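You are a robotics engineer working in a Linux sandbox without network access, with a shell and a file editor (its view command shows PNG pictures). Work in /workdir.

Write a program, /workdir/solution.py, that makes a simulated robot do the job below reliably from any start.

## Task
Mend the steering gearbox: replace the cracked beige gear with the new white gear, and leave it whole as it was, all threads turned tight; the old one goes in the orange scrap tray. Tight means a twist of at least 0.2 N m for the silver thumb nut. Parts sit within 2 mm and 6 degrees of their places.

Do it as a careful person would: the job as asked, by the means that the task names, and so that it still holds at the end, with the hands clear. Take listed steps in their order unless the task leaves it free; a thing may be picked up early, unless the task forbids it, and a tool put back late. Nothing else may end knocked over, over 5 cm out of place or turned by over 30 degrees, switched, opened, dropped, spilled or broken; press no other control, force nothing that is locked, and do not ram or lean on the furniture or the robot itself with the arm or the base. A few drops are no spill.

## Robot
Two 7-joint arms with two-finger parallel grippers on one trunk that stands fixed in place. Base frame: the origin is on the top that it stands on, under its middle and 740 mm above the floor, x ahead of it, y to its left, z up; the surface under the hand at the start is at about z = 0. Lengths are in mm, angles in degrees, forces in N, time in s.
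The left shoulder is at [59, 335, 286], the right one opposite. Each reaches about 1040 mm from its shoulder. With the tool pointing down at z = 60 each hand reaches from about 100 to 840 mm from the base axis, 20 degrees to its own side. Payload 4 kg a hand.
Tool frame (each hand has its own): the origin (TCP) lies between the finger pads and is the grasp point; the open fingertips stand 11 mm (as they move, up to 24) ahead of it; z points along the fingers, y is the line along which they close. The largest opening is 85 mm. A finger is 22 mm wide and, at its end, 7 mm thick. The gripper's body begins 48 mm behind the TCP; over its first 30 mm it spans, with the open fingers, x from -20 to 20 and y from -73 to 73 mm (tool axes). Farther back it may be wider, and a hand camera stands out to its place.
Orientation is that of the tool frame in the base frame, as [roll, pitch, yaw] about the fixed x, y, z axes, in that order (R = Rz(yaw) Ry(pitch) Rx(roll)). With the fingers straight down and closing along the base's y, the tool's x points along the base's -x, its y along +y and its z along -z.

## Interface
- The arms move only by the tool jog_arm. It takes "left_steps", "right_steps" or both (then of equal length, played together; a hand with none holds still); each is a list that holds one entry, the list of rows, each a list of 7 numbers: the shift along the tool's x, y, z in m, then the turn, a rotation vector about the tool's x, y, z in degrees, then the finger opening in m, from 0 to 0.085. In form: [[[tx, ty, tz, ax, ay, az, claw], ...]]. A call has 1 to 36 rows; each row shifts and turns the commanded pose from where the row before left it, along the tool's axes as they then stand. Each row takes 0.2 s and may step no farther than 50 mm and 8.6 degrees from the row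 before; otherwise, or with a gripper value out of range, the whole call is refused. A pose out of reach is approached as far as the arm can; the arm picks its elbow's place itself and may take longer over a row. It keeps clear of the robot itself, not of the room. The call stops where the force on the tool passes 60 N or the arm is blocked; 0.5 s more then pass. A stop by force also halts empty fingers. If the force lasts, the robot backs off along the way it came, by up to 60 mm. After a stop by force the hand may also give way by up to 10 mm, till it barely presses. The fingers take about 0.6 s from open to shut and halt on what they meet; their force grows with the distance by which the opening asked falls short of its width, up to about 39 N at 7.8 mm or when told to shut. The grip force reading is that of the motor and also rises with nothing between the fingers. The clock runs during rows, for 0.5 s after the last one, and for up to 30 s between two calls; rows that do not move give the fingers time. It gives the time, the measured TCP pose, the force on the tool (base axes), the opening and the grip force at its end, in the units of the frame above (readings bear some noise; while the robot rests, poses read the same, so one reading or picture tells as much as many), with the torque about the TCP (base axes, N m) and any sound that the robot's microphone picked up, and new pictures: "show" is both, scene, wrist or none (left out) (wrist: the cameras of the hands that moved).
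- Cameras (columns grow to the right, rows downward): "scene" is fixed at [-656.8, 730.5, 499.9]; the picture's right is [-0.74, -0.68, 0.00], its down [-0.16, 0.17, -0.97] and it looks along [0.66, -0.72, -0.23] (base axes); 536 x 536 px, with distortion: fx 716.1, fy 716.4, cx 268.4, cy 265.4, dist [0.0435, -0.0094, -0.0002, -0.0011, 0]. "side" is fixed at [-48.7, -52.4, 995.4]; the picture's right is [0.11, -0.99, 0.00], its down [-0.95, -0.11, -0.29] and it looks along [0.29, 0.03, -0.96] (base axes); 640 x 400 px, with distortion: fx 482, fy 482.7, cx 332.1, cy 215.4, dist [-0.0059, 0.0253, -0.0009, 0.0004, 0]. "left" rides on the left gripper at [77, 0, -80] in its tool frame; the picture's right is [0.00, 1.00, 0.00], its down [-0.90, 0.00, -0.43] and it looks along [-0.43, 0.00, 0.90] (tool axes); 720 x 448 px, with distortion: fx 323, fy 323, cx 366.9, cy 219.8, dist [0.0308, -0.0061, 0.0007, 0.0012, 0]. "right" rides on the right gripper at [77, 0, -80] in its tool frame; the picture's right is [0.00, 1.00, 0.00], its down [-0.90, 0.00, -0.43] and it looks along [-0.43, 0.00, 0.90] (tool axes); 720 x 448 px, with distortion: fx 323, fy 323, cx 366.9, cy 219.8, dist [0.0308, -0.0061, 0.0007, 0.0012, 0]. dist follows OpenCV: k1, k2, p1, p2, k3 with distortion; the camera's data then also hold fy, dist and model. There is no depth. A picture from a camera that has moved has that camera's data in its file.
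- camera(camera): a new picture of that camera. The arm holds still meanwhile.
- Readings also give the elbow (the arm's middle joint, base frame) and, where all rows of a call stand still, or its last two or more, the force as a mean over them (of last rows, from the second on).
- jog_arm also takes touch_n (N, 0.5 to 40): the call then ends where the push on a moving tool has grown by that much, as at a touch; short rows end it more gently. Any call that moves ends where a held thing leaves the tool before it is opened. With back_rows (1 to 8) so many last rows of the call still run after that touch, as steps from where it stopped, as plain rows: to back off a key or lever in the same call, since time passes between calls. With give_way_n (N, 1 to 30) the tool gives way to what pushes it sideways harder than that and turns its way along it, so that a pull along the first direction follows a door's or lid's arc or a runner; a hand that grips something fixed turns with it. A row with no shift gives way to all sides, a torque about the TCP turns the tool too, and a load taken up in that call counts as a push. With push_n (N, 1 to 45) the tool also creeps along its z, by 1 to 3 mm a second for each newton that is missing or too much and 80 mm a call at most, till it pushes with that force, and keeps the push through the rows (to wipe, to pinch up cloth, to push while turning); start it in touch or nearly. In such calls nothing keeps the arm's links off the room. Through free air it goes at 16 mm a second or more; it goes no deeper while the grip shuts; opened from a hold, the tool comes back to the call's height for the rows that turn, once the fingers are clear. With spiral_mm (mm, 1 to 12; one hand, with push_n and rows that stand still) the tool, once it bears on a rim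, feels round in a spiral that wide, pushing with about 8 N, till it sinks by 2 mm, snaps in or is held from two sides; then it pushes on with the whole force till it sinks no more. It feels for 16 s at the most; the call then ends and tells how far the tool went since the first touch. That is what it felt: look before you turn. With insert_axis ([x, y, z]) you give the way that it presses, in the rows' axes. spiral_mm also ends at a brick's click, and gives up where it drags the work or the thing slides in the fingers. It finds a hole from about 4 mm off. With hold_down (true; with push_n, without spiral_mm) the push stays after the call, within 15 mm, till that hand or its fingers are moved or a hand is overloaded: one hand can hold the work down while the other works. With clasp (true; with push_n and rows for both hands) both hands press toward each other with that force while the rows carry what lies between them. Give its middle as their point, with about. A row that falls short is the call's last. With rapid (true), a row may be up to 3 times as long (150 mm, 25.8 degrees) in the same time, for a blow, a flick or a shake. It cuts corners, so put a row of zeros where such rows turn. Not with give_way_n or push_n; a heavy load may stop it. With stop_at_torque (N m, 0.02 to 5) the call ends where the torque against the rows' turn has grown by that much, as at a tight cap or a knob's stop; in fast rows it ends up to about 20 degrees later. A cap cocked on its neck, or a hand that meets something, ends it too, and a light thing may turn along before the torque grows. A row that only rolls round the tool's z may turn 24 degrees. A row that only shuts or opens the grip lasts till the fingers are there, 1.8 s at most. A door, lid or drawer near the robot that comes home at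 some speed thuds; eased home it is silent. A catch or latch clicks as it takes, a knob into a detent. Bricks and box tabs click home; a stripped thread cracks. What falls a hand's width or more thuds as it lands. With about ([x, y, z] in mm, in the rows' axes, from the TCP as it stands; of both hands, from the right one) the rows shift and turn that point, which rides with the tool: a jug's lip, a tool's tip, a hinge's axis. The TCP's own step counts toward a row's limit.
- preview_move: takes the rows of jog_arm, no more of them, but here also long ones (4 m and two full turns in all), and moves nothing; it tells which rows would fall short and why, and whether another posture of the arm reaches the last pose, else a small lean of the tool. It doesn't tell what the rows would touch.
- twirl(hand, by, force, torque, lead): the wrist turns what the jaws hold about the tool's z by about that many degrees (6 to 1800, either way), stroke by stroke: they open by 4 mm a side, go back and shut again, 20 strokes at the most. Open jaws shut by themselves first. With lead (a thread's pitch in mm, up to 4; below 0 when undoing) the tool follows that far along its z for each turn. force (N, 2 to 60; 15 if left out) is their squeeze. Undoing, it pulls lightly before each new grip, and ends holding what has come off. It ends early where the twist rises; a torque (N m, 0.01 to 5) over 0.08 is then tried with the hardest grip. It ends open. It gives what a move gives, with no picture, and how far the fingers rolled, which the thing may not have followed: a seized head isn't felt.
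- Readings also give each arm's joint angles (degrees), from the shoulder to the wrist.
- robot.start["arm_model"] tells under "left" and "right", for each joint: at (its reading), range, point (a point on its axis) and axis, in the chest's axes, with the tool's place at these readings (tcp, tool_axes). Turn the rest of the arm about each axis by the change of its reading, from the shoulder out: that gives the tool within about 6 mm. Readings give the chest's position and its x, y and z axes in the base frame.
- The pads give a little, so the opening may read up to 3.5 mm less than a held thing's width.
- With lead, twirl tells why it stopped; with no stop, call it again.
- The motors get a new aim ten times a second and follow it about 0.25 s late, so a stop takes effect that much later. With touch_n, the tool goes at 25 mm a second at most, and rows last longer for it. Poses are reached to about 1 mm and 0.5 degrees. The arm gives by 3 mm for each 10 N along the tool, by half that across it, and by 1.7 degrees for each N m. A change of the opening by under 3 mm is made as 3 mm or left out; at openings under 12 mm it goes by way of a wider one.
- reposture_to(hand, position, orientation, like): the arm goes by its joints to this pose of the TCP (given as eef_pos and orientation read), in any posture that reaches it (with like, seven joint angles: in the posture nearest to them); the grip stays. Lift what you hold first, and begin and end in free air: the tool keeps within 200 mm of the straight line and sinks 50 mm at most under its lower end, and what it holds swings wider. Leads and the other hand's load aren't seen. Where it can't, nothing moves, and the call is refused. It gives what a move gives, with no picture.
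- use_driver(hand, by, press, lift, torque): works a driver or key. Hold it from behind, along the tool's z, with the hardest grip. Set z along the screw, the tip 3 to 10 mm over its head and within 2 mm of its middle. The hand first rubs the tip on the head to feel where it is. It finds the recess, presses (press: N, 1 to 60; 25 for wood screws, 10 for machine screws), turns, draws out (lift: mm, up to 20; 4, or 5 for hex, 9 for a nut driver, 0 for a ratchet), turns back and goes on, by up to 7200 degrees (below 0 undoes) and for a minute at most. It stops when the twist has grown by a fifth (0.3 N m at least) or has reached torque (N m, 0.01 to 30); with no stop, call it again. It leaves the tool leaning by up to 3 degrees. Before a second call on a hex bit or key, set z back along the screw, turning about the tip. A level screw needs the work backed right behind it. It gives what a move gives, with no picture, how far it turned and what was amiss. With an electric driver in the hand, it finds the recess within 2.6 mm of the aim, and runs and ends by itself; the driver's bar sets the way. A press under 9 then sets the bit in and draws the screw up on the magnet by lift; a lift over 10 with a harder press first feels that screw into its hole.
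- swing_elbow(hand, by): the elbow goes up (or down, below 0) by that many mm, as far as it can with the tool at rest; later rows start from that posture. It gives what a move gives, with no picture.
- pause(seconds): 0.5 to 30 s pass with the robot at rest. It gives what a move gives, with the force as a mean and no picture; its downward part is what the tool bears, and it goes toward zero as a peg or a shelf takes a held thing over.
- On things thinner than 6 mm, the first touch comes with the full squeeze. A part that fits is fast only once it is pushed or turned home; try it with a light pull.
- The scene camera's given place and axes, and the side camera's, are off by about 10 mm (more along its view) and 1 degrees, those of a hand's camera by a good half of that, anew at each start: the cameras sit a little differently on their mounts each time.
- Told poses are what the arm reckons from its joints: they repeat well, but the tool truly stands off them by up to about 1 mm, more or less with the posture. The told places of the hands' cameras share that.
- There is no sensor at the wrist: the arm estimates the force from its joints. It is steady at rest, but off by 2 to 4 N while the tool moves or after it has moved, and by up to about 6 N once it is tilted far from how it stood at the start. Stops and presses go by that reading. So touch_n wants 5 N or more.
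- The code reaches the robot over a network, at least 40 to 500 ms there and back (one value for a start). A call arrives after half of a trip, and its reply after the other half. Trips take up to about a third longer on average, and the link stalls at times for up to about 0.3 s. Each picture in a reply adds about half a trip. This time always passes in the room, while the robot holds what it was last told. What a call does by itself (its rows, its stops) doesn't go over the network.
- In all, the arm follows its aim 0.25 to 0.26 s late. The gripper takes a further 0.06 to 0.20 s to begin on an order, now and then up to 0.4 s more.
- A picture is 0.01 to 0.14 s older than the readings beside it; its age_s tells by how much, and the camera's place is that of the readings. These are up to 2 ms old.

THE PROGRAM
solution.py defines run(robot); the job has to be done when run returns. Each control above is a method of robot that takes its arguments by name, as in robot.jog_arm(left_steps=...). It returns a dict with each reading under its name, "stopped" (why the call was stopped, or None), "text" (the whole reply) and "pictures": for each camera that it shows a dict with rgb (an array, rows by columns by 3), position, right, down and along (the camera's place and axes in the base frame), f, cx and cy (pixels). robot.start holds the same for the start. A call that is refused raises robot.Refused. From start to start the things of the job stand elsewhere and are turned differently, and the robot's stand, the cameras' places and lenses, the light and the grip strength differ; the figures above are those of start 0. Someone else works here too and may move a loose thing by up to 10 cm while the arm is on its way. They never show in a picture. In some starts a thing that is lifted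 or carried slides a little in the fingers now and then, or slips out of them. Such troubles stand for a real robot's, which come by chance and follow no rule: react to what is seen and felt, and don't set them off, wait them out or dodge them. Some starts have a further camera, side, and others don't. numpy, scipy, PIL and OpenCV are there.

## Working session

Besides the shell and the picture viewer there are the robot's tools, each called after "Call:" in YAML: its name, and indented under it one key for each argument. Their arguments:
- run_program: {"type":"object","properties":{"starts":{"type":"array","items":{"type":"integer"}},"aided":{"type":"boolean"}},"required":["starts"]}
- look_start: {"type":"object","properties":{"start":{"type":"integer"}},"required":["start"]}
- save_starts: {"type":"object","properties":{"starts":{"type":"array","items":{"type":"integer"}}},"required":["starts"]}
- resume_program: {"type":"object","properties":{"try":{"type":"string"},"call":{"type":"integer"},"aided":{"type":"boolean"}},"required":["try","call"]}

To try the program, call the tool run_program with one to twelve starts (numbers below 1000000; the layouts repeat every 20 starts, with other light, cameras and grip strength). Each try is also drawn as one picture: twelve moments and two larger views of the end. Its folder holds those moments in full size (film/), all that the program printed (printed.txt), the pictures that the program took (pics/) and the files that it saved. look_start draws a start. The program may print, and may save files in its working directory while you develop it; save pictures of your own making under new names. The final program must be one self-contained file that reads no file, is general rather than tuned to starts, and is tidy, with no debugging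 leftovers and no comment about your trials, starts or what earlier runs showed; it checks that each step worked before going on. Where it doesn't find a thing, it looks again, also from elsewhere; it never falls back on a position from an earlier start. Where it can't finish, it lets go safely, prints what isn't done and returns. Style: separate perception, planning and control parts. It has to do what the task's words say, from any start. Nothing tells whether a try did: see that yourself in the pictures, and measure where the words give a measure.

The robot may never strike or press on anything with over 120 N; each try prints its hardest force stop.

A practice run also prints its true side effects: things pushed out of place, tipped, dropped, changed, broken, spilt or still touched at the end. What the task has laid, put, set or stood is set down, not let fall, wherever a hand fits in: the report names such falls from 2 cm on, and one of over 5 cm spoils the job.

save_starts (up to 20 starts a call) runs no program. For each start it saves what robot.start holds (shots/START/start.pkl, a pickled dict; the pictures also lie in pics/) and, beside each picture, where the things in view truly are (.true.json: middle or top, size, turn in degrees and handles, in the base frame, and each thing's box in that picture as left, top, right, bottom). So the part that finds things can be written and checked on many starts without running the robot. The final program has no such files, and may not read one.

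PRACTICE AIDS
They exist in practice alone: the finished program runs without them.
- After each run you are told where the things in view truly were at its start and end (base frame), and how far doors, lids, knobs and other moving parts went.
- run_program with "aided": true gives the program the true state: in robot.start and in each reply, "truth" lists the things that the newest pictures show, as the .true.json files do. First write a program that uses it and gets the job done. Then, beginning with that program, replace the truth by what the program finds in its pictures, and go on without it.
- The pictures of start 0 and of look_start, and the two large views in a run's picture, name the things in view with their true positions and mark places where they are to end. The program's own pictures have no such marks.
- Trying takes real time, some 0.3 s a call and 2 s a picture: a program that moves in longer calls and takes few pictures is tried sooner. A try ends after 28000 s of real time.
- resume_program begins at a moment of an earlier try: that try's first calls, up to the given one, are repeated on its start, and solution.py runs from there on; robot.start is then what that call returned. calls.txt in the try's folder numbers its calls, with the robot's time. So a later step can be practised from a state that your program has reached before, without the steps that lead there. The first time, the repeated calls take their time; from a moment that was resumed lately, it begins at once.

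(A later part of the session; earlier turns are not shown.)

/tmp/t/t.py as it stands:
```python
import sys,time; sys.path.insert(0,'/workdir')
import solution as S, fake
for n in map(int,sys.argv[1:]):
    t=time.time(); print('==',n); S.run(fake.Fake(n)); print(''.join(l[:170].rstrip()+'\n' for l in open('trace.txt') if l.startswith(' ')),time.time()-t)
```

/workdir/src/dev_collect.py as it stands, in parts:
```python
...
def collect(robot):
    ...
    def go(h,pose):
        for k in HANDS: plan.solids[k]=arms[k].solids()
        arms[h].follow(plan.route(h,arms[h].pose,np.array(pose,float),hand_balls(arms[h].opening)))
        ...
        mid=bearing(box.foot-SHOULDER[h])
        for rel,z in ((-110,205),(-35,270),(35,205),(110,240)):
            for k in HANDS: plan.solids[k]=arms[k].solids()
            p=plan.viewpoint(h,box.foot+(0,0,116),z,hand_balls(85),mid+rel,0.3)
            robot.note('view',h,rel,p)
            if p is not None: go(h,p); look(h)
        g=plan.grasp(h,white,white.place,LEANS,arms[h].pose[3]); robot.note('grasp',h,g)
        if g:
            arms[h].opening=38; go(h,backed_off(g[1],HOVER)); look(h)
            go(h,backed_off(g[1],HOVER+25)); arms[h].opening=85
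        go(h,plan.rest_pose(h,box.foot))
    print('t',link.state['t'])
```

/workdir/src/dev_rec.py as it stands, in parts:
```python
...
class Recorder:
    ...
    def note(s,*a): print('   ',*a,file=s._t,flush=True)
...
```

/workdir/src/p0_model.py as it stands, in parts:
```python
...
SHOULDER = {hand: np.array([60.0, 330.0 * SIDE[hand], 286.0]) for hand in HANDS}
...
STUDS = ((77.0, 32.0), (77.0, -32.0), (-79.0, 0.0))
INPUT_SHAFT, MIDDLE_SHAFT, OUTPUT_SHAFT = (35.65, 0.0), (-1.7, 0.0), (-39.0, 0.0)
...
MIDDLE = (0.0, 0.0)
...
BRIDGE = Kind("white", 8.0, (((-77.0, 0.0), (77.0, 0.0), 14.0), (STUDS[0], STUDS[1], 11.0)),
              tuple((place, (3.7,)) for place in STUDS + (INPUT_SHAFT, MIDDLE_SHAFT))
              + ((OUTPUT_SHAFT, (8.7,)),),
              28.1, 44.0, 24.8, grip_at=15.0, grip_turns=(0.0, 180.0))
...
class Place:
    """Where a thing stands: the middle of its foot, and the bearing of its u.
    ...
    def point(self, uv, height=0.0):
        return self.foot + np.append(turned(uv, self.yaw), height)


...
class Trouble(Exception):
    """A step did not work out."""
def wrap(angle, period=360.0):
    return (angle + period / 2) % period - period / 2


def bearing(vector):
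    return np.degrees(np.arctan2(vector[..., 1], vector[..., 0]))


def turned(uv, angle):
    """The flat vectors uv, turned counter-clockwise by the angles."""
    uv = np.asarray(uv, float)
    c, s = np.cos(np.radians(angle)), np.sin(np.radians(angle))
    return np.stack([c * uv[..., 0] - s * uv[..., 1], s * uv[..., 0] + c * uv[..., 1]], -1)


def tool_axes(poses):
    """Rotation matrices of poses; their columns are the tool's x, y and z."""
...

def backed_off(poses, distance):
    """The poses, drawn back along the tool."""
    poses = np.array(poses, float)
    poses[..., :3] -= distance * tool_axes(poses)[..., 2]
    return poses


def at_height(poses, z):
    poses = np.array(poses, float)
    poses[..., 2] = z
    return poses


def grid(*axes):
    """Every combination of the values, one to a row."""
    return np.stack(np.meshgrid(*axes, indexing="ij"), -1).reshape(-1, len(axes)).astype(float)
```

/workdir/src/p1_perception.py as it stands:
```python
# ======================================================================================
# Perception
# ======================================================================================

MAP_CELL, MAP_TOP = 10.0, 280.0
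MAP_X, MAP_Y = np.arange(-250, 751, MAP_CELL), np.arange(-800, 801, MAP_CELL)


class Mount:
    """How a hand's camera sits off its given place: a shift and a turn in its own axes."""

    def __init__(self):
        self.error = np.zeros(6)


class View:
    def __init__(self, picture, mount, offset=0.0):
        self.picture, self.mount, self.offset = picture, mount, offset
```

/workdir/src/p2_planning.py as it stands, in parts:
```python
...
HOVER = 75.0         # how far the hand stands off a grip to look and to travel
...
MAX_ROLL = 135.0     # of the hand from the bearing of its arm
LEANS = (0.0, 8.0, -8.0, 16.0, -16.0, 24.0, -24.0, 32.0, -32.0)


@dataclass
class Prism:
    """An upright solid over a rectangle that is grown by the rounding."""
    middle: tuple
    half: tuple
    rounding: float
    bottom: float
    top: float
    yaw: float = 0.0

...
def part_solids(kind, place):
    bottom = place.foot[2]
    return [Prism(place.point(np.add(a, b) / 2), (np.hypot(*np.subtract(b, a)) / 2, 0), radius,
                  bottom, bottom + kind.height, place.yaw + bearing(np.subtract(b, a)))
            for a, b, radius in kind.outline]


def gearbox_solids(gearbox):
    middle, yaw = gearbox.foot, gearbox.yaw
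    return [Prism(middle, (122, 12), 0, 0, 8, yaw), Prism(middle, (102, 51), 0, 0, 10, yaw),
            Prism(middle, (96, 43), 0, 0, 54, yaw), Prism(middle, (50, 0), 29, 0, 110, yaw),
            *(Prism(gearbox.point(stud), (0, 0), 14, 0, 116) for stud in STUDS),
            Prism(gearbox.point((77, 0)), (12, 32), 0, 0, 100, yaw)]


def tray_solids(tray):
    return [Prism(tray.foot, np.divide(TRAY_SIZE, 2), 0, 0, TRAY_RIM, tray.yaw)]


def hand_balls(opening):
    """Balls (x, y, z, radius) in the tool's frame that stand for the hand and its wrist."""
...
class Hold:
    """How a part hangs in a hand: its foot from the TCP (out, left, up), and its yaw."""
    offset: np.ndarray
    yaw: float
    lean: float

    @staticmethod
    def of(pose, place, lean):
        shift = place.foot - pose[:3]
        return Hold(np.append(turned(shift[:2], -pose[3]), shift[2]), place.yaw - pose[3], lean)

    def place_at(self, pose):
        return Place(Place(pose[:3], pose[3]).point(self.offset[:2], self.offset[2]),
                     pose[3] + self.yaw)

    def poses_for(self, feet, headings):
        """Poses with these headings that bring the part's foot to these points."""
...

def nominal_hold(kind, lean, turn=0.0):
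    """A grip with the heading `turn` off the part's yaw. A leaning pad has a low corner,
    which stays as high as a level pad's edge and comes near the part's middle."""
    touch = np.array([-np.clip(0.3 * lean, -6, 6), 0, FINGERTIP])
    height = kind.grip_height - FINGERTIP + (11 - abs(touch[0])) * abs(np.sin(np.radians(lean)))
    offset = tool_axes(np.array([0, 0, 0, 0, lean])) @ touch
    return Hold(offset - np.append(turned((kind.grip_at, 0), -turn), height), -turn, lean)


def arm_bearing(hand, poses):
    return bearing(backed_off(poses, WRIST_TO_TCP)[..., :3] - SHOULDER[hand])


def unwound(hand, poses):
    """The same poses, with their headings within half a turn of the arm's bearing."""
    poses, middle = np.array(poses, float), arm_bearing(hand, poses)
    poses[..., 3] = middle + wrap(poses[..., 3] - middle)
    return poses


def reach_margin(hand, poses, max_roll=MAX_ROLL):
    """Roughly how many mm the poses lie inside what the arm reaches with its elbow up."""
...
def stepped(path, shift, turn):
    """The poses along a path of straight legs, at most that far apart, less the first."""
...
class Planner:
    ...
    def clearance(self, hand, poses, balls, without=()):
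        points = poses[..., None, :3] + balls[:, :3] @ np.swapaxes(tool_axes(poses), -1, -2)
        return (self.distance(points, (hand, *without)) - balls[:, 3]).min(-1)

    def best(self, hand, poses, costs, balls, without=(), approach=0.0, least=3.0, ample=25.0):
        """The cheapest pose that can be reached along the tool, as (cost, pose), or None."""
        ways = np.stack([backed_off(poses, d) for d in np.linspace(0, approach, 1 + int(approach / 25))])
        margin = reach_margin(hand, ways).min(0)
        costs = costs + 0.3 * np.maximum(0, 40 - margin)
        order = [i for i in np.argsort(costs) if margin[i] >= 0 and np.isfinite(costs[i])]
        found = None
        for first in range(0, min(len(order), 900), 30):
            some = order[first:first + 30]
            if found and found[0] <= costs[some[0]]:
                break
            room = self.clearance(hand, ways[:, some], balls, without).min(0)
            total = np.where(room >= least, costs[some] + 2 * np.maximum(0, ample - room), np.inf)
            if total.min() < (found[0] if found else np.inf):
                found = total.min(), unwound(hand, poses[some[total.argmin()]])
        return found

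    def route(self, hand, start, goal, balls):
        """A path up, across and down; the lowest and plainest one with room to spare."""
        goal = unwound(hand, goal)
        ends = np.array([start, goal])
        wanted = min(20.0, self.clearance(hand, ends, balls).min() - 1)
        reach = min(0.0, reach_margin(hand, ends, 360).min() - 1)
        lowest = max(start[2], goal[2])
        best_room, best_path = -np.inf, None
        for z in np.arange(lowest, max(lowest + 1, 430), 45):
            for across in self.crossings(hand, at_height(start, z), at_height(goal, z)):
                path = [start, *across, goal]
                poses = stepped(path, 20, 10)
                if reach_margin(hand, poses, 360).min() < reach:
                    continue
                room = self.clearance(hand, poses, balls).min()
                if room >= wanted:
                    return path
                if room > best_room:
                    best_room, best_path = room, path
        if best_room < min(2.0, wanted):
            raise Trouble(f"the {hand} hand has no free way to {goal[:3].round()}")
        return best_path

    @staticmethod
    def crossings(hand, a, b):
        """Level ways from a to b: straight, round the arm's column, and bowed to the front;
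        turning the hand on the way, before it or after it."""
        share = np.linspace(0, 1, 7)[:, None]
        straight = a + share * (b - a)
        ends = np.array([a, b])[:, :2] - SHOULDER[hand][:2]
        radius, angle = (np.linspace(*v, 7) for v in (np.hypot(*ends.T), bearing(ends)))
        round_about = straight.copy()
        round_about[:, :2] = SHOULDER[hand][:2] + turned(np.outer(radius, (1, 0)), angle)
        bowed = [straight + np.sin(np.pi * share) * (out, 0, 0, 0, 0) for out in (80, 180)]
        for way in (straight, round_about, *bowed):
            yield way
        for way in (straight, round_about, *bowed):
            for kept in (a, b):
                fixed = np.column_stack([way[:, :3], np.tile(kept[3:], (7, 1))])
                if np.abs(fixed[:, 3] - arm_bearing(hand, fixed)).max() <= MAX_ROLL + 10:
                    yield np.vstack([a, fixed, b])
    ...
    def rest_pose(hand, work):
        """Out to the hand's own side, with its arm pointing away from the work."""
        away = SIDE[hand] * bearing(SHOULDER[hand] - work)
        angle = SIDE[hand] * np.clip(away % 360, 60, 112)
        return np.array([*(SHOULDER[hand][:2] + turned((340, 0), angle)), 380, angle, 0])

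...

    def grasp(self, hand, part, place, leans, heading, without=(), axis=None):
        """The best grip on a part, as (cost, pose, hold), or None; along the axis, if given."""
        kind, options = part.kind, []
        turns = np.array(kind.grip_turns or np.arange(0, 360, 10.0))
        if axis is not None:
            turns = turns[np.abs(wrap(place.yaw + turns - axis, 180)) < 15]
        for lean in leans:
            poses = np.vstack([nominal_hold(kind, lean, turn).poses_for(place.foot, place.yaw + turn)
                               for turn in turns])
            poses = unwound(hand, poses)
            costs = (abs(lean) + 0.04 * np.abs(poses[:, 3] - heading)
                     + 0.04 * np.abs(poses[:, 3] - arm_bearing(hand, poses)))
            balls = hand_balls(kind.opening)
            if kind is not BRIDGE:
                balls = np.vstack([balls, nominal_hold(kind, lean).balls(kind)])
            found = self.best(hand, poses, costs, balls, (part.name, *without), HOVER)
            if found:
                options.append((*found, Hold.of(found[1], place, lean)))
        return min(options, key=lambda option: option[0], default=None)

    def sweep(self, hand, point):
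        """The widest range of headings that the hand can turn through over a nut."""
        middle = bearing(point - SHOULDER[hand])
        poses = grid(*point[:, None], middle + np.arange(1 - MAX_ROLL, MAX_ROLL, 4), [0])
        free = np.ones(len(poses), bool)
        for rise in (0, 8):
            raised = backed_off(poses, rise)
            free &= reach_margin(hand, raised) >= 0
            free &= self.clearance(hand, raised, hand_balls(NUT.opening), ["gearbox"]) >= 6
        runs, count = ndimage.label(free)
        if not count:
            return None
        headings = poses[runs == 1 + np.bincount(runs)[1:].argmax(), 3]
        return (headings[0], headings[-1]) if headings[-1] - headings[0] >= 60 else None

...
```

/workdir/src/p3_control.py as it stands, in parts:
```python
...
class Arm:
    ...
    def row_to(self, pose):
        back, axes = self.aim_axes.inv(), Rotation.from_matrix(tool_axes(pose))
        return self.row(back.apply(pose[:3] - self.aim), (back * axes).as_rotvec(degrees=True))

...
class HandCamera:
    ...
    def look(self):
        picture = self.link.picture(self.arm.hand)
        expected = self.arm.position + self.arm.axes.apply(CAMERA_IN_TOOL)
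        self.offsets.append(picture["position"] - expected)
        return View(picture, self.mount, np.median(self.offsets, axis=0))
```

```bash
cd /workdir/src && python3 - <<'E'
import re
s=open('p0_model.py').read()
s=s.replace('''def backed_off(poses, distance):
    """The poses, drawn back along the tool."""
    poses = np.array(poses, float)
    poses[..., :3] -= distance * tool_axes(poses)[..., 2]
    return poses
''','''def backed_off(poses, distance, slant=0.0):
    """The poses, drawn back along the tool, or along a line that leans more by the slant."""
    poses = np.array(poses, float)
    poses[..., :3] -= distance * tool_axes(poses + (0, 0, 0, 0, slant))[..., 2]
    return poses
''')
open('p0_model.py','w').write(s)
s=open('p2_planning.py').read()
s=s.replace("LEANS = (0.0, 8.0, -8.0, 16.0, -16.0, 24.0, -24.0, 32.0, -32.0)","LEANS = (0, 6, -6, 11, -11, 17, -17, 24, -24, 32, -32)")
a=s.index("def gearbox_solids"); b=s.index("def tray_solids")
s=s[:a]+'''def gearbox_solids(gearbox):
    """Its tabs, base, deck, wheels, nuts, hub and bridge."""
    middle, yaw = gearbox.foot, gearbox.yaw
    return [Prism(middle, (122, 12), 0, 0, 8, yaw), Prism(middle, (102, 51), 0, 0, 10, yaw),
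            Prism(middle, (96, 43), 0, 0, 54, yaw), Prism(middle, (39, 0), 29, 0, 86, yaw),
            *(Prism(gearbox.point(stud), (0, 0), 13, 0, 116) for stud in STUDS),
            Prism(gearbox.point(OUTPUT_SHAFT), (0, 0), 9, 0, 110),
            *part_solids(BRIDGE, Place(gearbox.point(MIDDLE, 92), yaw))]


'''+s[b:]
a=s.index("    def best(self"); b=s.index("        margin = reach_margin(hand, ways)")
s=s[:a]+'''    def best(self, hand, poses, costs, balls, without=(), approach=0.0, slant=0.0,
             least=3.0, ample=25.0):
        """The cheapest pose that is free, and so is the approach to it, as (cost, pose)."""
        ways = np.stack([backed_off(poses, distance, slant)
                         for distance in np.linspace(0, approach, 1 + int(approach / 15))])
'''+s[b:]
a=s.index("    def route(self"); b=s.index("    @staticmethod\n    def rest_pose")
s=s[:a]+'''    def route(self, hand, start, goal, balls):
        """A path up, across and down; the lowest and plainest one with room to spare."""
        ends = np.array([start, unwound(hand, goal)])
        room_at_ends = self.clearance(hand, ends, balls)
        reach = min(0.0, reach_margin(hand, ends, 360).min() - 1)
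        least_lack, fallback = np.inf, None
        for z in np.arange(ends[:, 2].min(), 430, 45):
            for across in self.crossings(hand, *at_height(ends, np.maximum(ends[:, 2], z))):
                path = [ends[0], *across, ends[1]]
                poses = stepped(path, 20, 10)
                if reach_margin(hand, poses, 360).min() < reach:
                    continue
                away = np.linalg.norm(poses[:, None, :2] - ends[:, :2], axis=-1)
                wanted = np.minimum(20, (room_at_ends - 2 + 0.15 * away).min(1))
                room = self.clearance(hand, poses, balls)
                lack = (wanted - room).max()
                if lack <= 0:
                    return path
                if lack < least_lack and room.min() >= min(3, room_at_ends.min() - 2):
                    least_lack, fallback = lack, path
        if fallback is None:
            raise Trouble(f"the {hand} hand has no free way to {goal[:3].round()}")
        return fallback

    @staticmethod
    def crossings(hand, a, b):
        """Ways from a to b: straight, round the arm's column, and bowed to the front;
        turning the hand on the way, after it or before it."""
        share = np.linspace(0, 1, 9)[:, None]
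        straight = a + share * (b - a)
        ways = [straight]
        spokes = np.array([a, b])[:, :2] - SHOULDER[hand][:2]
        for radius, z in sorted(zip(np.hypot(*spokes.T), (a[2], b[2]))):
            arc = at_height(straight, z)
            arc[:, :2] = SHOULDER[hand][:2] + turned((radius, 0), np.linspace(*bearing(spokes), 9))
            ways.append(np.vstack([a, arc, b]))
        ways += [straight + np.sin(np.pi * share) * (out, 0, 0, 0, 0) for out in (80, 180)]
        yield from ways
        for way in ways:
            for kept in (a, b):
                fixed = np.column_stack([way[:, :3], np.tile(kept[3:], (len(way), 1))])
                if np.abs(fixed[:, 3] - arm_bearing(hand, fixed)).max() <= MAX_ROLL + 10:
                    yield np.vstack([a, fixed, b])

'''+s[b:]
a=s.index("    def grasp(self"); b=s.index("    def sweep(self")
s=s[:a]+'''    def grasp(self, hand, part, place, leans, heading, without=(), axis=None):
        """The best grasp of a part that stands there, with the hand along the axis if given."""
        kind, options = part.kind, []
        turns = np.array(kind.grip_turns or np.arange(0, 360, 10.0))
        if axis is not None:
            turns = turns[np.abs(wrap(place.yaw + turns - axis, 180)) < 15]
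        for lean, slant in sorted(grid(leans, (0, 15, -15)).tolist(), key=lambda o: np.abs(o).sum()):
            awkward = abs(lean) + abs(slant)
            if any(option.cost <= awkward for option in options):
                break
            holds = [nominal_hold(kind, lean, turn) for turn in turns]
            poses = unwound(hand, np.vstack([h.poses_for(place.foot, place.yaw - h.yaw) for h in holds]))
            costs = (awkward + 0.04 * np.abs(poses[:, 3] - heading)
                     + 0.04 * np.abs(poses[:, 3] - arm_bearing(hand, poses)))
            balls = np.vstack([hand_balls(kind.opening), holds[0].balls(kind)])
            found = self.best(hand, poses, costs, balls, (part.name, *without), HOVER, slant)
            if found:
                options.append(Grasp(hand, found[1], backed_off(found[1], HOVER, slant), found[0]))
        return min(options, key=lambda option: option.cost, default=None)

'''+s[b:]
s=s.replace('''def nominal_hold(''','''@dataclass
class Grasp:
    hand: str
    pose: np.ndarray
    hover: np.ndarray
    cost: float


def nominal_hold(''',1)
open('p2_planning.py','w').write(s)
s=open('dev_collect.py').read()
s=s.replace("go(h,backed_off(g[1],HOVER)); look(h)","go(h,g.hover); look(h)\n            if hasattr(robot._r,'preview_move'):\n                a=arms[h]; keep=a.aim,a.aim_axes; rows=[a.row_to(p) for p in stepped([g.hover,g.pose],10,8)]; a.aim,a.aim_axes=keep; robot.note(robot.preview_move(**{h+'_steps':[rows]})['text'][:600])").replace("go(h,backed_off(g[1],HOVER+25)); arms[h].opening=85","go(h,backed_off(g.hover,25))").replace("        go(h,plan.rest_pose(h,box.foot))\n    print","        go(h,plan.rest_pose(h,box.foot))\n    print")
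open('dev_collect.py','w').write(s)
E
cat p0_model.py p1_perception.py p2_planning.py p3_control.py dev_rec.py dev_collect.py > ../solution.py; cd /tmp/t; python3 t.py $(seq 0 19) 2>&1 | sed 's/np.float64//g; s/  */ /g' | grep -v "view .*\[" | cut -c1-150
```

```text
== 0
t 120.50000000000104
 grasp left Grasp(hand='left', pose=array([189.7921615 , 264.50275153, 35.94242133, -21.54545455,
 -24. ]), hover=array([218.16590183, 253.30002732, 104.45833065, -21.54545455,
 -24. ]), cost=(33.19596848510185))
 grasp right Grasp(hand='right', pose=array([186. , 266. , 33.5 , 27.54545455,
 0. ]), hover=array([186. , 266. , 108.5 , 27.54545455,
 0. ]), cost=(7.958879683197129))
 0.8188962936401367
== 1
t 116.00000000000098
 grasp left Grasp(hand='left', pose=array([175.6567227 , 280.82394558, 35.75824217, -77. ,
 -32. ]), hover=array([184.59716499, 242.09863549, 99.36184938, -77. ,
 -32. ]), cost=(70.53989691601231))
 grasp right Grasp(hand='right', pose=array([174.91713408, 284.02745586, 35.94242133, 103. ,
 24. ]), hover=array([181.77932183, 254.30405517, 104.45833065, 103. ,
 24. ]), cost=(37.73610350727349))
 0.8283958435058594
== 2
t 116.30000000000098
 grasp left Grasp(hand='left', pose=array([184.51912918, 375.42657875, 35.75824217, 27.72727273,
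 -32. ]), hover=array([219.69936668, 393.91798322, 99.36184938, 27.72727273,
 -32. ]), cost=(34.18014600916053))
 grasp right Grasp(hand='right', pose=array([181.22466157, 369.50524558, 35.94242133, 142.27272727,
 24. ]), hover=array([205.35224945, 350.8389746 , 104.45833065, 142.27272727,
 24. ]), cost=(31.236202909131954))
 0.6875808238983154
== 3
t 118.00000000000101
 grasp left Grasp(hand='left', pose=array([257.02293736, 214.29096398, 35.16713776, -34.72727273,
 -11. ]), hover=array([268.78449406, 206.13859052, 108.78917652, -34.72727273,
 -11. ]), cost=(15.086941309649179))
 grasp right Grasp(hand='right', pose=array([256.45362778, 215.48800633, 34.52107764, 47.09090909,
 -6. ]), hover=array([261.79114189, 221.23002828, 109.11021979, 47.09090909,
 -6. ]), cost=(16.1892429862854))
 0.5787220001220703
== 4
t 113.20000000000094
 grasp left Grasp(hand='left', pose=array([ 185. , -172. , 33.5 , 26.54545455,
 0. ]), hover=array([ 185. , -172. , 108.5 , 26.54545455,
 0. ]), cost=(4.656699188154838))
 grasp right Grasp(hand='right', pose=array([ 186.0186244 , -170.28629969, 35.68925052, 59.27272727,
 -17. ]), hover=array([ 197.2227207 , -151.4368951 , 107.41210721, 59.27272727,
 -17. ]), cost=(19.382007323572385))
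 0.5062868595123291
== 5
t 104.20000000000083
 grasp left Grasp(hand='left', pose=array([287. , 561. , 33.5 , 59.63636364,
 0. ]), hover=array([287. , 561. , 108.5 , 59.63636364,
 0. ]), cost=(2.1559845160483113))
 grasp right None
 0.4957091808319092
== 6
t 116.50000000000098
 grasp left Grasp(hand='left', pose=array([246.57701495, 118.66686026, 34.52107764, -30. ,
 -6. ]), hover=array([253.3663378 , 114.74704289, 109.11021979, -30. ,
 -6. ]), cost=(25.47081962109433))
 grasp right Grasp(hand='right', pose=array([246.66552481, 119.03170285, 34.52107764, 182.72727273,
 6. ]), hover=array([254.4962799 , 119.40472769, 109.11021979, 182.72727273,
 6. ]), cost=(30.803077393675192))
 0.8958730697631836
== 7
t 120.10000000000103
 grasp left Grasp(hand='left', pose=array([174.72807102, 183.00595021, 35.68925052, -29.90909091,
 -17. ]), hover=array([193.73554246, 172.07215596, 107.41210721, -29.90909091,
 -17. ]), cost=(26.04111752382199))
 grasp right Grasp(hand='right', pose=array([173. , 184. , 33.5 , 166.45454545,
 0. ]), hover=array([173. , 184. , 108.5 , 166.45454545,
 0. ]), cost=(3.9359564922501424))
 0.5242025852203369
== 8
t 116.20000000000098
 grasp left Grasp(hand='left', pose=array([281. , 64. , 33.5 , -36.81818182,
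 0. ]), hover=array([281. , 64. , 108.5 , -36.81818182,
 0. ]), cost=(3.803171202225827))
 grasp right Grasp(hand='right', pose=array([281. , 64. , 33.5 , 61.36363636,
 0. ]), hover=array([281. , 64. , 108.5 , 61.36363636,
 0. ]), cost=(5.131546569940617))
 0.4888308048248291
== 9
t 126.00000000000111
 grasp left Grasp(hand='left', pose=array([ 94.98543326, 13.81994666, 35.68925052, -185.18181818,
 17. ]), hover=array([ 116.82369427, 11.83949641, 107.41210721, -185.18181818,
 17. ]), cost=(74.4023927359575))
 grasp right Grasp(hand='right', pose=array([ 94.98543326, 13.81994666, 35.68925052, 174.81818182,
 17. ]), hover=array([116.82369427, 11.83949641, 107.41210721, 174.81818182,
 17. ]), cost=(62.25176727105226))
 1.2466342449188232
== 10
t 104.60000000000083
 grasp left Grasp(hand='left', pose=array([222.02008302, 540.66597673, 34.52107764, 88.27272727,
 -6. ]), hover=array([222.25638552, 548.50204935, 109.11021979, 88.27272727,
 -6. ]), cost=(7.7298586521022665))
 grasp right None
 0.5157501697540283
== 11
Traceback (most recent call last):
 File "/workdir/solution.py", line 713, in run
 try: collect(robot)
 ~~~~~~~^^^^^^^
 File "/workdir/solution.py", line 748, in collect
 arms[h].opening=38; go(h,g.hover); look(h)
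 ~~^^^^^^^^^^^
 File "/workdir/solution.py", line 725, in go
 arms[h].follow(plan.route(h,arms[h].pose,np.array(pose,float),hand_balls(arms[h].opening)))
 ~~~~~~~~~~^^^^^^^^^^^^^^^^^^^^^^^^^^^^^^^^^^^^^^^^^^^^^^^^^^^^^^^^^^^^^^^^^
 File "/workdir/solution.py", line 429, in route
 raise Trouble(f"the {hand} hand has no free way to {goal[:3].round()}")
solution.Trouble: the left hand has no free way to [-32. 196. 99.]

 grasp left Grasp(hand='left', pose=array([ -6.72505372, 226.35072088, 35.75824217, -129.90909091,
 -32. ]), hover=array([ -32.22362992, 195.8645968 , 99.36184938, -129.90909091,
 -32. ]), cost=(43.12790113745561))
 0.6647272109985352
== 12
t 116.50000000000098
 grasp left Grasp(hand='left', pose=array([297. , 134. , 33.5 , 25.36363636,
 0. ]), hover=array([297. , 134. , 108.5 , 25.36363636,
 0. ]), cost=(3.2676356729579523))
 grasp right Grasp(hand='right', pose=array([297. , 134. , 33.5 , 74.45454545,
 0. ]), hover=array([297. , 134. , 108.5 , 74.45454545,
 0. ]), cost=(4.522273934600956))
 0.49793386459350586
== 13
t 127.10000000000112
 grasp left Grasp(hand='left', pose=array([ 11.94142278, 149.61245286, 35.94242133, -174.54545455,
 -24. ]), hover=array([ -18.42569533, 146.71274467, 104.45833065, -174.54545455,
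 -24. ]), cost=(44.60813004698328))
 grasp right Grasp(hand='right', pose=array([ 16. , 150. , 33.5 , 136.36363636,
 0. ]), hover=array([ 16. , 150. , 108.5 , 136.36363636,
 0. ]), cost=(3.7505009573274997))
 0.7847847938537598
== 14
t 121.90000000000106
 grasp left Grasp(hand='left', pose=array([130.99056561, 217.22894259, 35.94242133, -42.81818182,
 -24. ]), hover=array([153.36659893, 196.49531526, 104.45833065, -42.81818182,
 -24. ]), cost=(38.427987556587404))
 grasp right Grasp(hand='right', pose=array([128. , 220. , 33.5 , -10.09090909,
 0. ]), hover=array([128. , 220. , 108.5 , -10.09090909,
 0. ]), cost=(14.505289396731797))
 0.6031286716461182
== 15
t 118.70000000000101
 grasp left Grasp(hand='left', pose=array([230.87764285, 272.33005838, 35.68925052, -19.63636364,
 -17. ]), hover=array([251.53029101, 264.96120833, 107.41210721, -19.63636364,
 -17. ]), cost=(25.533552280679427))
 grasp right Grasp(hand='right', pose=array([229. , 273. , 33.5 , 78.54545455,
 0. ]), hover=array([229. , 273. , 108.5 , 78.54545455,
 0. ]), cost=(4.066253723741487))
 0.5079331398010254
== 16
t 120.60000000000103
 grasp left Grasp(hand='left', pose=array([ 94.38039315, 156.04304689, 35.68925052, -79. ,
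 -17. ]), hover=array([ 98.56442949, 134.51804591, 107.41210721, -79. ,
 -17. ]), cost=(32.06748827815335))
 grasp right Grasp(hand='right', pose=array([ 94. , 158. , 33.5 , 133.72727273,
 0. ]), hover=array([ 94. , 158. , 108.5 , 133.72727273,
 0. ]), cost=(3.5994191445220673))
 0.5628468990325928
== 17
t 118.50000000000101
 grasp left Grasp(hand='left', pose=array([248.18125974, 184.60787968, 35.16713776, -18.36363636,
 -11. ]), hover=array([261.76317977, 180.09934807, 108.78917652, -18.36363636,
 -11. ]), cost=(14.039038449423819))
 grasp right Grasp(hand='right', pose=array([247. , 185. , 33.5 , 128.90909091,
 0. ]), hover=array([247. , 185. , 108.5 , 128.90909091,
 0. ]), cost=(4.238252142828278))
 0.5177631378173828
== 18
t 115.00000000000097
 grasp left Grasp(hand='left', pose=array([264. , -81. , 33.5 , -31.54545455,
 0. ]), hover=array([264. , -81. , 108.5 , -31.54545455,
 0. ]), cost=(4.160099194580955))
 grasp right Grasp(hand='right', pose=array([264. , -81. , 33.5 , 66.63636364,
 0. ]), hover=array([264. , -81. , 108.5 , 66.63636364,
 0. ]), cost=(2.517079114402987))
 0.4959700107574463
== 19
Traceback (most recent call last):
 File "/workdir/solution.py", line 713, in run
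 try: collect(robot)
 ~~~~~~~^^^^^^^
 File "/workdir/solution.py", line 732, in collect
 tr=T['orange scrap tray']; tray=Place(np.array([*tr['centre'][:2],0.]),tr['yaw'])
 ~^^^^^^^^^^^^^^^^^^^^^
KeyError: 'orange scrap tray'

 0.1475660800933838
```

```bash
cd /workdir/src && python3 - <<'E'
s=open('dev_collect.py').read()
a=s.index("        if g:\n"); b=s.index("        go(h,plan.rest_pose(h,box.foot))\n    print")
body=s[a:b]
s=s[:a]+"        try:\n"+"".join("    "+l+"\n" for l in body.splitlines())+"        except Trouble as e: print(e)\n"+s[b:]
s=s.replace("    tr=T['orange scrap tray'];","    tr=T.get('orange scrap tray',dict(centre=[200,-290],yaw=90));")
open('dev_collect.py','w').write(s)
E
cat p0_model.py p1_perception.py p2_planning.py p3_control.py dev_rec.py dev_collect.py > ../solution.py; cd /tmp/t; python3 t.py 11 19 2>&1 | sed 's/np.float64//g; s/  */ /g' | grep -v "view .*\[" | cut -c1-150
```

```text
== 11
the left hand has no free way to [-32. 196. 99.]
Traceback (most recent call last):
 File "/workdir/solution.py", line 713, in run
 try: collect(robot)
 ~~~~~~~^^^^^^^
 File "/workdir/solution.py", line 754, in collect
 go(h,plan.rest_pose(h,box.foot))
 ~~^^^^^^^^^^^^^^^^^^^^^^^^^^^^^^
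 File "/workdir/solution.py", line 725, in go
 arms[h].follow(plan.route(h,arms[h].pose,np.array(pose,float),hand_balls(arms[h].opening)))
 ~~~~~~~~~~^^^^^^^^^^^^^^^^^^^^^^^^^^^^^^^^^^^^^^^^^^^^^^^^^^^^^^^^^^^^^^^^^
 File "/workdir/solution.py", line 429, in route
 raise Trouble(f"the {hand} hand has no free way to {goal[:3].round()}")
solution.Trouble: the right hand has no free way to [ -21. -660. 380.]

 grasp left Grasp(hand='left', pose=array([ -6.72505372, 226.35072088, 35.75824217, -129.90909091,
 -32. ]), hover=array([ -32.22362992, 195.8645968 , 99.36184938, -129.90909091,
 -32. ]), cost=(43.12790113745561))
 grasp right Grasp(hand='right', pose=array([ -3.90273318, 231.4050455 , 35.68925052, 197.36363636,
 -17. ]), hover=array([-24.83135604, 224.86099688, 107.41210721, 197.36363636,
 -17. ]), cost=(21.1162684955953))
 1.168196201324463
== 19
t 117.10000000000099
 grasp left Grasp(hand='left', pose=array([301. , 5. , 33.5 , -52.90909091,
 0. ]), hover=array([301. , 5. , 108.5 , -52.90909091,
 0. ]), cost=(38.438971025218166))
 grasp right Grasp(hand='right', pose=array([301.66480059, 4.9556321 , 34.52107764, 176.18181818,
 6. ]), hover=array([309.48703438, 4.43358665, 109.11021979, 176.18181818,
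 6. ]), cost=(35.380408402617206))
 1.1327826976776123
```

Call:
run_program:
  starts: [3,9,11,18]
  aided: true

```text
start 3: the program ran to its end; ended at 120 s after 42 calls; force stops 0; side effects: none; picture: runs/007_start3/film.png
truly, at the start (base frame, mm): new white gear middle [256.0, 215.0, 10.0], turned -92.0 degrees; blue middle gear middle [150.0, 133.0, 76.0], turned -90.0 degrees; red output gear middle [150.0, 96.0, 93.0], turned -90.0 degrees; silver bridge plate middle [150.0, 135.0, 96.0], turned -90.0 degrees; silver thumb nut middle [118.0, 212.0, 108.0], turned -90.0 degrees; silver thumb nut middle [182.0, 212.0, 108.0], turned -90.0 degrees; silver thumb nut middle [150.0, 56.0, 108.0], turned -90.0 degrees; cracked beige gear middle [150.0, 171.0, 66.0], turned -90.0 degrees; scrap top [150.0, -140.0, 4.0], turned -90.0 degrees; gearbox leaflet middle [471.0, 113.0, 133.0], turned -90.0 degrees; motor pinion middle [150.0, 208.0, 61.0], turned to 0.0 degrees (shut 0.0, open 360.0); orange scrap tray middle [150.0, -140.0, 15.0], turned -90.0 degrees
truly, at the end (base frame, mm): new white gear middle [256.0, 215.0, 10.0], turned -92.0 degrees; blue middle gear middle [150.0, 133.0, 76.0], turned -90.0 degrees; red output gear middle [150.0, 96.0, 93.0], turned -90.0 degrees; silver bridge plate middle [150.0, 135.0, 96.0], turned -90.0 degrees; silver thumb nut middle [118.0, 212.0, 108.0], turned -90.0 degrees; silver thumb nut middle [182.0, 212.0, 108.0], turned -90.0 degrees; silver thumb nut middle [150.0, 56.0, 108.0], turned -90.0 degrees; cracked beige gear middle [150.0, 171.0, 66.0], turned -90.0 degrees; scrap top [150.0, -140.0, 4.0], turned -90.0 degrees
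truly, parts that move: motor pinion turns from 0 (shut) to 360 (open) degrees: 0 at the start, 0 to 0 on the way, 0 at the end
t 120.1

start 9: the program ran to its end; ended at 95 s after 31 calls; force stops 0; side effects: none; picture: runs/007_start9/film.png
truly, at the start (base frame, mm): new white gear middle [93.0, 14.0, 10.0], turned 3.0 degrees; blue middle gear middle [200.0, -17.0, 76.0], turned -90.0 degrees; red output gear middle [200.0, -54.0, 93.0], turned -90.0 degrees; silver bridge plate middle [200.0, -15.0, 96.0], turned -90.0 degrees; silver thumb nut middle [168.0, 62.0, 108.0], turned -90.0 degrees; silver thumb nut middle [232.0, 62.0, 108.0], turned -90.0 degrees; silver thumb nut middle [200.0, -94.0, 108.0], turned -90.0 degrees; cracked beige gear middle [200.0, 21.0, 66.0], turned -90.0 degrees; scrap top [200.0, -290.0, 4.0], turned -90.0 degrees; gearbox leaflet middle [458.0, 87.0, 133.0], turned -72.0 degrees; orange scrap tray middle [200.0, -290.0, 15.0], turned -90.0 degrees; motor pinion middle [200.0, 58.0, 61.0], turned to 0.0 degrees (shut 0.0, open 360.0); blue filament spool middle [540.0, -530.0, 28.0], turned 180.0 degrees
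truly, at the end (base frame, mm): new white gear middle [93.0, 14.0, 10.0], turned 3.0 degrees; blue middle gear middle [200.0, -17.0, 76.0], turned -90.0 degrees; red output gear middle [200.0, -54.0, 93.0], turned -90.0 degrees; silver bridge plate middle [200.0, -15.0, 96.0], turned -90.0 degrees; silver thumb nut middle [168.0, 62.0, 108.0], turned -90.0 degrees; silver thumb nut middle [232.0, 62.0, 108.0], turned -90.0 degrees; silver thumb nut middle [200.0, -94.0, 108.0], turned -90.0 degrees; cracked beige gear middle [200.0, 21.0, 66.0], turned -90.0 degrees; scrap top [200.0, -290.0, 4.0], turned -90.0 degrees; motor pinion middle [200.0, 58.0, 61.0], turned to 0.0 degrees (shut 0.0, open 360.0); gearbox leaflet middle [458.0, 87.0, 133.0], turned -72.0 degrees; orange scrap tray middle [200.0, -290.0, 15.0], turned -90.0 degrees
truly, parts that move: motor pinion turns from 0 (shut) to 360 (open) degrees: 0 at the start, 0 to 0 on the way, 0 at the end
Traceback (most recent call last):
  File "solution.py", line 713, in run
    try: collect(robot)
         ~~~~~~~^^^^^^^
  File "solution.py", line 745, in collect
    if p is not None: go(h,p); look(h)
                      ~~^^^^^
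  File "solution.py", line 725, in go
    arms[h].follow(plan.route(h,arms[h].pose,np.array(pose,float),hand_balls(arms[h].opening)))
    ~~~~~~~~~~~~~~^^^^^^^^^^^^^^^^^^^^^^^^^^^^^^^^^^^^^^^^^^^^^^^^^^^^^^^^^^^^^^^^^^^^^^^^^^^^^
  File "solution.py", line 649, in follow
    return self.play([self.row_to(pose) for pose in stepped(path, step, 7.5)], **options)
           ~~~~~~~~~^^^^^^^^^^^^^^^^^^^^^^^^^^^^^^^^^^^^^^^^^^^^^^^^^^^^^^^^^^^^^^^^^^^^^
  File "solution.py", line 645, in play
    raise Trouble(f"the {self.hand} hand did not get there: {stopped or 'out of reach'}")
<run_path>.Trouble: the right hand did not get there: out of reach

start 11: the program ran to its end; ended at 107 s after 38 calls; force stops 0; side effects: none; picture: runs/007_start11/film.png
truly, at the start (base frame, mm): new white gear middle [-2.0, 232.0, 10.0], turned -89.0 degrees; blue middle gear middle [150.0, 33.0, 76.0], turned -90.0 degrees; red output gear middle [150.0, -4.0, 93.0], turned -90.0 degrees; silver bridge plate middle [150.0, 35.0, 96.0], turned -90.0 degrees; silver thumb nut middle [118.0, 112.0, 108.0], turned -90.0 degrees; silver thumb nut middle [182.0, 112.0, 108.0], turned -90.0 degrees; silver thumb nut middle [150.0, -44.0, 108.0], turned -90.0 degrees; cracked beige gear middle [150.0, 71.0, 66.0], turned -90.0 degrees; scrap top [116.0, -136.0, 4.0], turned -31.0 degrees; gearbox leaflet middle [421.0, 120.0, 133.0], turned -94.0 degrees; motor pinion middle [150.0, 108.0, 61.0], turned to 0.0 degrees (shut 0.0, open 360.0); orange scrap tray middle [116.0, -136.0, 15.0], turned -31.0 degrees
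truly, at the end (base frame, mm): new white gear middle [-2.0, 232.0, 10.0], turned -89.0 degrees; blue middle gear middle [150.0, 33.0, 76.0], turned -90.0 degrees; red output gear middle [150.0, -4.0, 93.0], turned -90.0 degrees; silver bridge plate middle [150.0, 35.0, 96.0], turned -90.0 degrees; silver thumb nut middle [118.0, 112.0, 108.0], turned -90.0 degrees; silver thumb nut middle [182.0, 112.0, 108.0], turned -90.0 degrees; silver thumb nut middle [150.0, -44.0, 108.0], turned -90.0 degrees; cracked beige gear middle [150.0, 71.0, 66.0], turned -90.0 degrees; scrap top [116.0, -136.0, 4.0], turned -31.0 degrees; motor pinion middle [150.0, 108.0, 61.0], turned to 0.0 degrees (shut 0.0, open 360.0); orange scrap tray middle [116.0, -136.0, 15.0], turned -31.0 degrees; gearbox leaflet middle [421.0, 120.0, 133.0], turned -94.0 degrees
truly, parts that move: motor pinion turns from 0 (shut) to 360 (open) degrees: 0 at the start, 0 to 0 on the way, 0 at the end
the left hand has no free way to [-32. 196.  99.]
Traceback (most recent call last):
  File "solution.py", line 713, in run
    try: collect(robot)
         ~~~~~~~^^^^^^^
  File "solution.py", line 754, in collect
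    go(h,plan.rest_pose(h,box.foot))
    ~~^^^^^^^^^^^^^^^^^^^^^^^^^^^^^^
  File "solution.py", line 725, in go
    arms[h].follow(plan.route(h,arms[h].pose,np.array(pose,float),hand_balls(arms[h].opening)))
                   ~~~~~~~~~~^^^^^^^^^^^^^^^^^^^^^^^^^^^^^^^^^^^^^^^^^^^^^^^^^^^^^^^^^^^^^^^^^
  File "solution.py", line 429, in route
    raise Trouble(f"the {hand} hand has no free way to {goal[:3].round()}")
<run_path>.Trouble: the right hand has no free way to [ -21. -660.  380.]

start 18: the program ran to its end; ended at 122 s after 43 calls; force stops 0; side effects: none; picture: runs/007_start18/film.png
truly, at the start (base frame, mm): new white gear middle [264.0, -81.0, 10.0], turned 173.0 degrees; blue middle gear middle [300.0, -317.0, 76.0], turned -90.0 degrees; red output gear middle [300.0, -354.0, 93.0], turned -90.0 degrees; silver bridge plate middle [300.0, -315.0, 96.0], turned -90.0 degrees; silver thumb nut middle [268.0, -238.0, 108.0], turned -90.0 degrees; silver thumb nut middle [332.0, -238.0, 108.0], turned -90.0 degrees; silver thumb nut middle [300.0, -394.0, 108.0], turned -90.0 degrees; cracked beige gear middle [300.0, -279.0, 66.0], turned -90.0 degrees; scrap top [300.0, -590.0, 4.0], turned -90.0 degrees; orange scrap tray middle [300.0, -590.0, 15.0], turned -90.0 degrees; gearbox leaflet middle [580.0, -326.0, 133.0], turned -108.0 degrees; motor pinion middle [300.0, -242.0, 61.0], turned to 0.0 degrees (shut 0.0, open 360.0)
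truly, at the end (base frame, mm): new white gear middle [264.0, -81.0, 10.0], turned 173.0 degrees; blue middle gear middle [300.0, -317.0, 76.0], turned -90.0 degrees; red output gear middle [300.0, -354.0, 93.0], turned -90.0 degrees; silver bridge plate middle [300.0, -315.0, 96.0], turned -90.0 degrees; silver thumb nut middle [268.0, -238.0, 108.0], turned -90.0 degrees; silver thumb nut middle [332.0, -238.0, 108.0], turned -90.0 degrees; silver thumb nut middle [300.0, -394.0, 108.0], turned -90.0 degrees; cracked beige gear middle [300.0, -279.0, 66.0], turned -90.0 degrees; scrap top [300.0, -590.0, 4.0], turned -90.0 degrees
truly, parts that move: motor pinion turns from 0 (shut) to 360 (open) degrees: 0 at the start, 0 to 0 on the way, 0 at the end
t 122.3
```

```bash
ls /workdir/runs
```

```text
002_start0
003_start0
004_start0
005_start0
006_start0
007_start11
007_start18
007_start3
007_start9
```

```bash
cd /workdir; cut -c1-330 runs/007_start9/trace.txt; echo; tail -22 runs/007_start11/trace.txt | cut -c1-420; grep -A3 "grasp" runs/007_start3/trace.txt | cut -c1-300
```

```text
#0 start {}
#1 6 l n26  p[430.5,480.1,380.3] o[-0.1,0.2,0.0] F[-1.2,0.3,-1.2] Tz-0.16 w85.2 q[5,13,36,80,-8,89,30]  
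#2 camera {'camera': 'left'}
#3 13 r n34  p[430.3,-479.4,379.2] o[0.1,0.0,0.3] F[-0.7,0.3,1.0] Tz-0.09 w85.2 q[114,-16,123,81,14,89,11]  
#4 camera {'camera': 'right'}
#5 18 l n18  p[430.2,119.6,379.9] o[0.1,0.0,-0.1] F[-1.7,0.4,0.4] Tz-0.09 w85.2 q[42,16,18,75,-5,90,-25]  
#6 camera {'camera': 'left'}
#7 24 l n30  p[-68.3,644.3,378.8] o[-0.1,0.0,112.2] F[-0.4,-0.3,-0.6] Tz-0.08 w85.2 q[-42,7,81,91,-7,88,11]  
#8 camera {'camera': 'left'}
#9 29 r n18  p[429.8,-119.1,379.0] o[-0.2,0.0,0.2] F[0.5,-1.9,0.1] Tz-0.09 w85.2 q[168,-22,120,77,20,92,-46]  
#10 camera {'camera': 'right'}
#11 36 r n30  p[-68.9,-643.4,381.2] o[0.2,0.0,-112.1] F[1.6,-0.2,-0.4] Tz-0.16 w85.2 q[32,-3,147,90,1,87,2]  
#12 camera {'camera': 'right'}
#13 38 r n10  p[-66.9,-644.5,380.0] o[-0.3,0.1,-112.0] F[-0.4,0.9,1.2] Tz-0.07 w85.2 q[33,-3,146,90,2,87,1]  
    view left -110 [ 216.9        -15.         205.        -177.9128284    0.       ]
#14 46 l n36  p[320.4,118.5,379.9] o[0.1,0.1,-134.5] F[0.2,1.8,-0.7] Tz-0.13 w85.2 q[36,3,-3,90,0,87,95]  
#15 49 l n12  p[216.6,-15.8,205.9] o[0.0,0.2,-177.9] F[-0.2,0.7,-1.4] Tz-0.16 w85.2 q[51,17,-18,107,7,56,105]  
#16 camera {'camera': 'left'}
    view left -35 [ 200.         -15.         270.        -102.9128284    0.       ]
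#17 53 l n18  p[199.8,-15.1,270.7] o[0.1,-0.1,-103.0] F[-0.2,0.8,0.0] Tz-0.13 w85.2 q[62,11,-7,101,1,68,34]  
#18 camera {'camera': 'left'}
    view left 35 [183.1         1.9       205.        -32.9128284   0.       ]
#19 58 l n18  p[183.0,1.8,204.9] o[0.2,0.0,-32.9] F[0.6,2.0,1.0] Tz-0.03 w85.2 q[73,13,4,112,-1,55,-35]  
#20 camera {'camera': 'left'}
    view left 110 [200.        -15.        240.         42.0871716   0.       ]
#21 62 l n18  p[200.3,-15.2,239.9] o[0.2,0.4,42.4] F[-0.2,0.5,-0.6] Tz-0.12 w85.2 q[80,13,15,105,-4,62,-105]  
#22 camera {'camera': 'left'}
    grasp left Grasp(hand='left', pose=array([  94.98543326,   13.81994666,   35.68925052, -185.18181818,
         17.        ]), hover=array([ 116.82369427,   11.83949641,  107.41210721, -185.18181818,
         17.        ]), cost=np.float64(74.41433688564831))
#23 70 l n34  p[117.6,11.0,107.3] o[0.0,-16.8,174.7] F[-1.3,0.4,-1.8] Tz-0.12 w37.6 q[40,31,-36,119,3,41,111]  
#24 camera {'camera': 'left'}
#25 preview_move {'left_steps': [[[0.0005271341396717931, 0.00045555603685873696, 0.009458682692197566, 0.020613438738677842, 0.11999995745424287, -0.06784681586052138, 0.038], [-1.667484858830527e-18, -1.411963725515314e-18, 0.009375000000000007, -1.987846675914698e-16, 1.2424041724466862e-17, -8.448348372637467e-16, 0.038], [-
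    every row is in reach
#26 73 l n10  p[124.3,11.2,131.7] o[0.0,-16.8,174.8] F[-0.7,-1.0,-0.9] Tz-0.24 w37.6 q[37,28,-37,117,2,46,112]  
#27 81 l n36  p[228.9,619.2,380.2] o[-0.1,-4.9,30.5] F[-1.8,1.0,-1.7] Tz-0.13 w37.6 q[-39,-1,23,94,-2,83,32]  
#28 84 l n13  p[-68.1,644.8,381.1] o[-0.1,0.0,111.9] F[-0.6,-1.7,-1.2] Tz-0.01 w37.6 q[-66,3,51,90,-3,87,4]  
#29 87 l n10  p[-67.3,645.7,380.1] o[-0.1,0.0,111.9] F[-1.5,-1.0,-1.7] Tz0.03 w37.6 q[-66,4,51,91,-3,87,4]  
    view right -110 [183.1          1.9        205.         -43.96248897   0.        ]
#30 94 r n36  p[178.5,-11.3,368.2] o[0.2,0.2,-44.3] F[0.1,-1.0,0.3] Tz-0.08 w85.2 q[176,-10,98,93,10,85,-123]  
#31 95 r n4  p[180.1,-10.0,345.8] o[0.9,0.9,-44.2] F[0.5,-0.3,0.4] Tz-0.09 w85.2 q[175,-10,97,98,10,80,-124]  

#25 78 l n10  p[-39.9,655.6,379.7] o[-0.2,0.1,107.0] F[0.6,-0.5,0.7] Tz0.11 w37.6 q[-59,4,52,91,-3,87,5]  
    view right -110 [133.1         51.9        205.         -33.85141901   0.        ]
#26 86 r n36  p[127.4,23.1,311.6] o[0.1,-0.1,-33.9] F[-0.4,-0.9,0.1] Tz-0.03 w85.2 q[83,8,4,98,0,75,-112]  
#27 87 r n4  p[134.3,51.5,207.3] o[0.2,0.0,-34.0] F[-0.4,-1.3,0.0] Tz-0.03 w85.2 q[81,17,3,106,-1,57,-112]  
#28 camera {'camera': 'right'}
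    view right -35 [150.          35.         270.          41.14858099   0.        ]
#29 92 r n18  p[150.6,34.6,270.3] o[0.1,-0.1,41.3] F[-0.8,0.5,-2.4] Tz0.0 w85.2 q[68,12,-10,100,2,68,-37]  
#30 camera {'camera': 'right'}
    view right 35 [166.9         18.1        205.         111.14858099   0.        ]
#31 96 r n18  p[167.0,18.6,204.6] o[-0.1,0.4,111.3] F[-0.6,-0.9,-0.1] Tz0.19 w85.2 q[59,16,-18,109,6,56,32]  
#32 camera {'camera': 'right'}
    view right 110 [170.4         35.         240.         186.14858099   0.        ]
#33 101 r n18  p[170.1,34.8,240.1] o[-0.3,0.2,-174.0] F[-0.5,-0.6,-0.7] Tz-0.18 w85.2 q[46,17,-34,103,11,63,102]  
#34 camera {'camera': 'right'}
    grasp right Grasp(hand='right', pose=array([ -3.18792327, 231.62855522,  35.16713776, 197.36363636,
       -11.        ]), hover=array([-16.84645944, 227.35774747, 108.78917652, 197.36363636,
       -11.        ]), cost=np.float64(15.252878820194434))
#35 104 r n10  p[-18.0,226.0,108.3] o[0.0,11.0,-162.4] F[-0.2,0.0,-2.5] Tz-0.04 w38.4 q[90,47,-25,79,34,62,72]  
#36 camera {'camera': 'right'}
#37 preview_move {'right_steps': [[[-0.0009444830709758931, 0.0005643043942980189, 0.009259589539461235, 0.027060184798846205, 9.4422741209658e-16, 0.13921258237982745, 0.038], [7.010717251569121e-19, 5.644014034706331e-18, 0.009375000000000007, -3.975693351829396e-16, -1.5902773407317584e-15, -3.1805546814635168e-15, 0.038], [-1.7550594285252694e-18, 5.613095840859495e-18, 0.009374999999999993, -1.987846675914698e-1
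    every row is in reach
#38 107 r n10  p[-21.7,225.7,132.9] o[-0.1,11.0,-162.5] F[-0.3,-0.1,-1.6] Tz-0.28 w38.4 q[90,46,-26,77,33,64,73]  
    grasp left Grasp(hand='left', pose=array([257.02293736, 214.29096398,  35.16713776, -34.72727273,
       -11.        ]), hover=array([268.78449406, 206.13859052, 108.78917652, -34.72727273,
       -11.        ]), cost=np.float64(15.086941309649179))
#23 66 l n18  p[269.4,206.4,108.3] o[-0.1,11.1,-34.7] F[0.4,0.3,1.5] Tz-0.13 w38.5 q[6,23,-31,129,17,44,-16]  
--
    grasp right Grasp(hand='right', pose=array([256.45362778, 215.48800633,  34.52107764,  47.09090909,
        -6.        ]), hover=array([261.79114189, 221.23002828, 109.11021979,  47.09090909,
        -6.        ]), cost=np.float64(16.1932429862854))
#38 109 r n32  p[262.0,221.2,109.0] o[-0.1,6.2,46.9] F[0.9,0.2,0.4] Tz-0.04 w38.5 q[67,52,-3,62,0,72,-22]  
```

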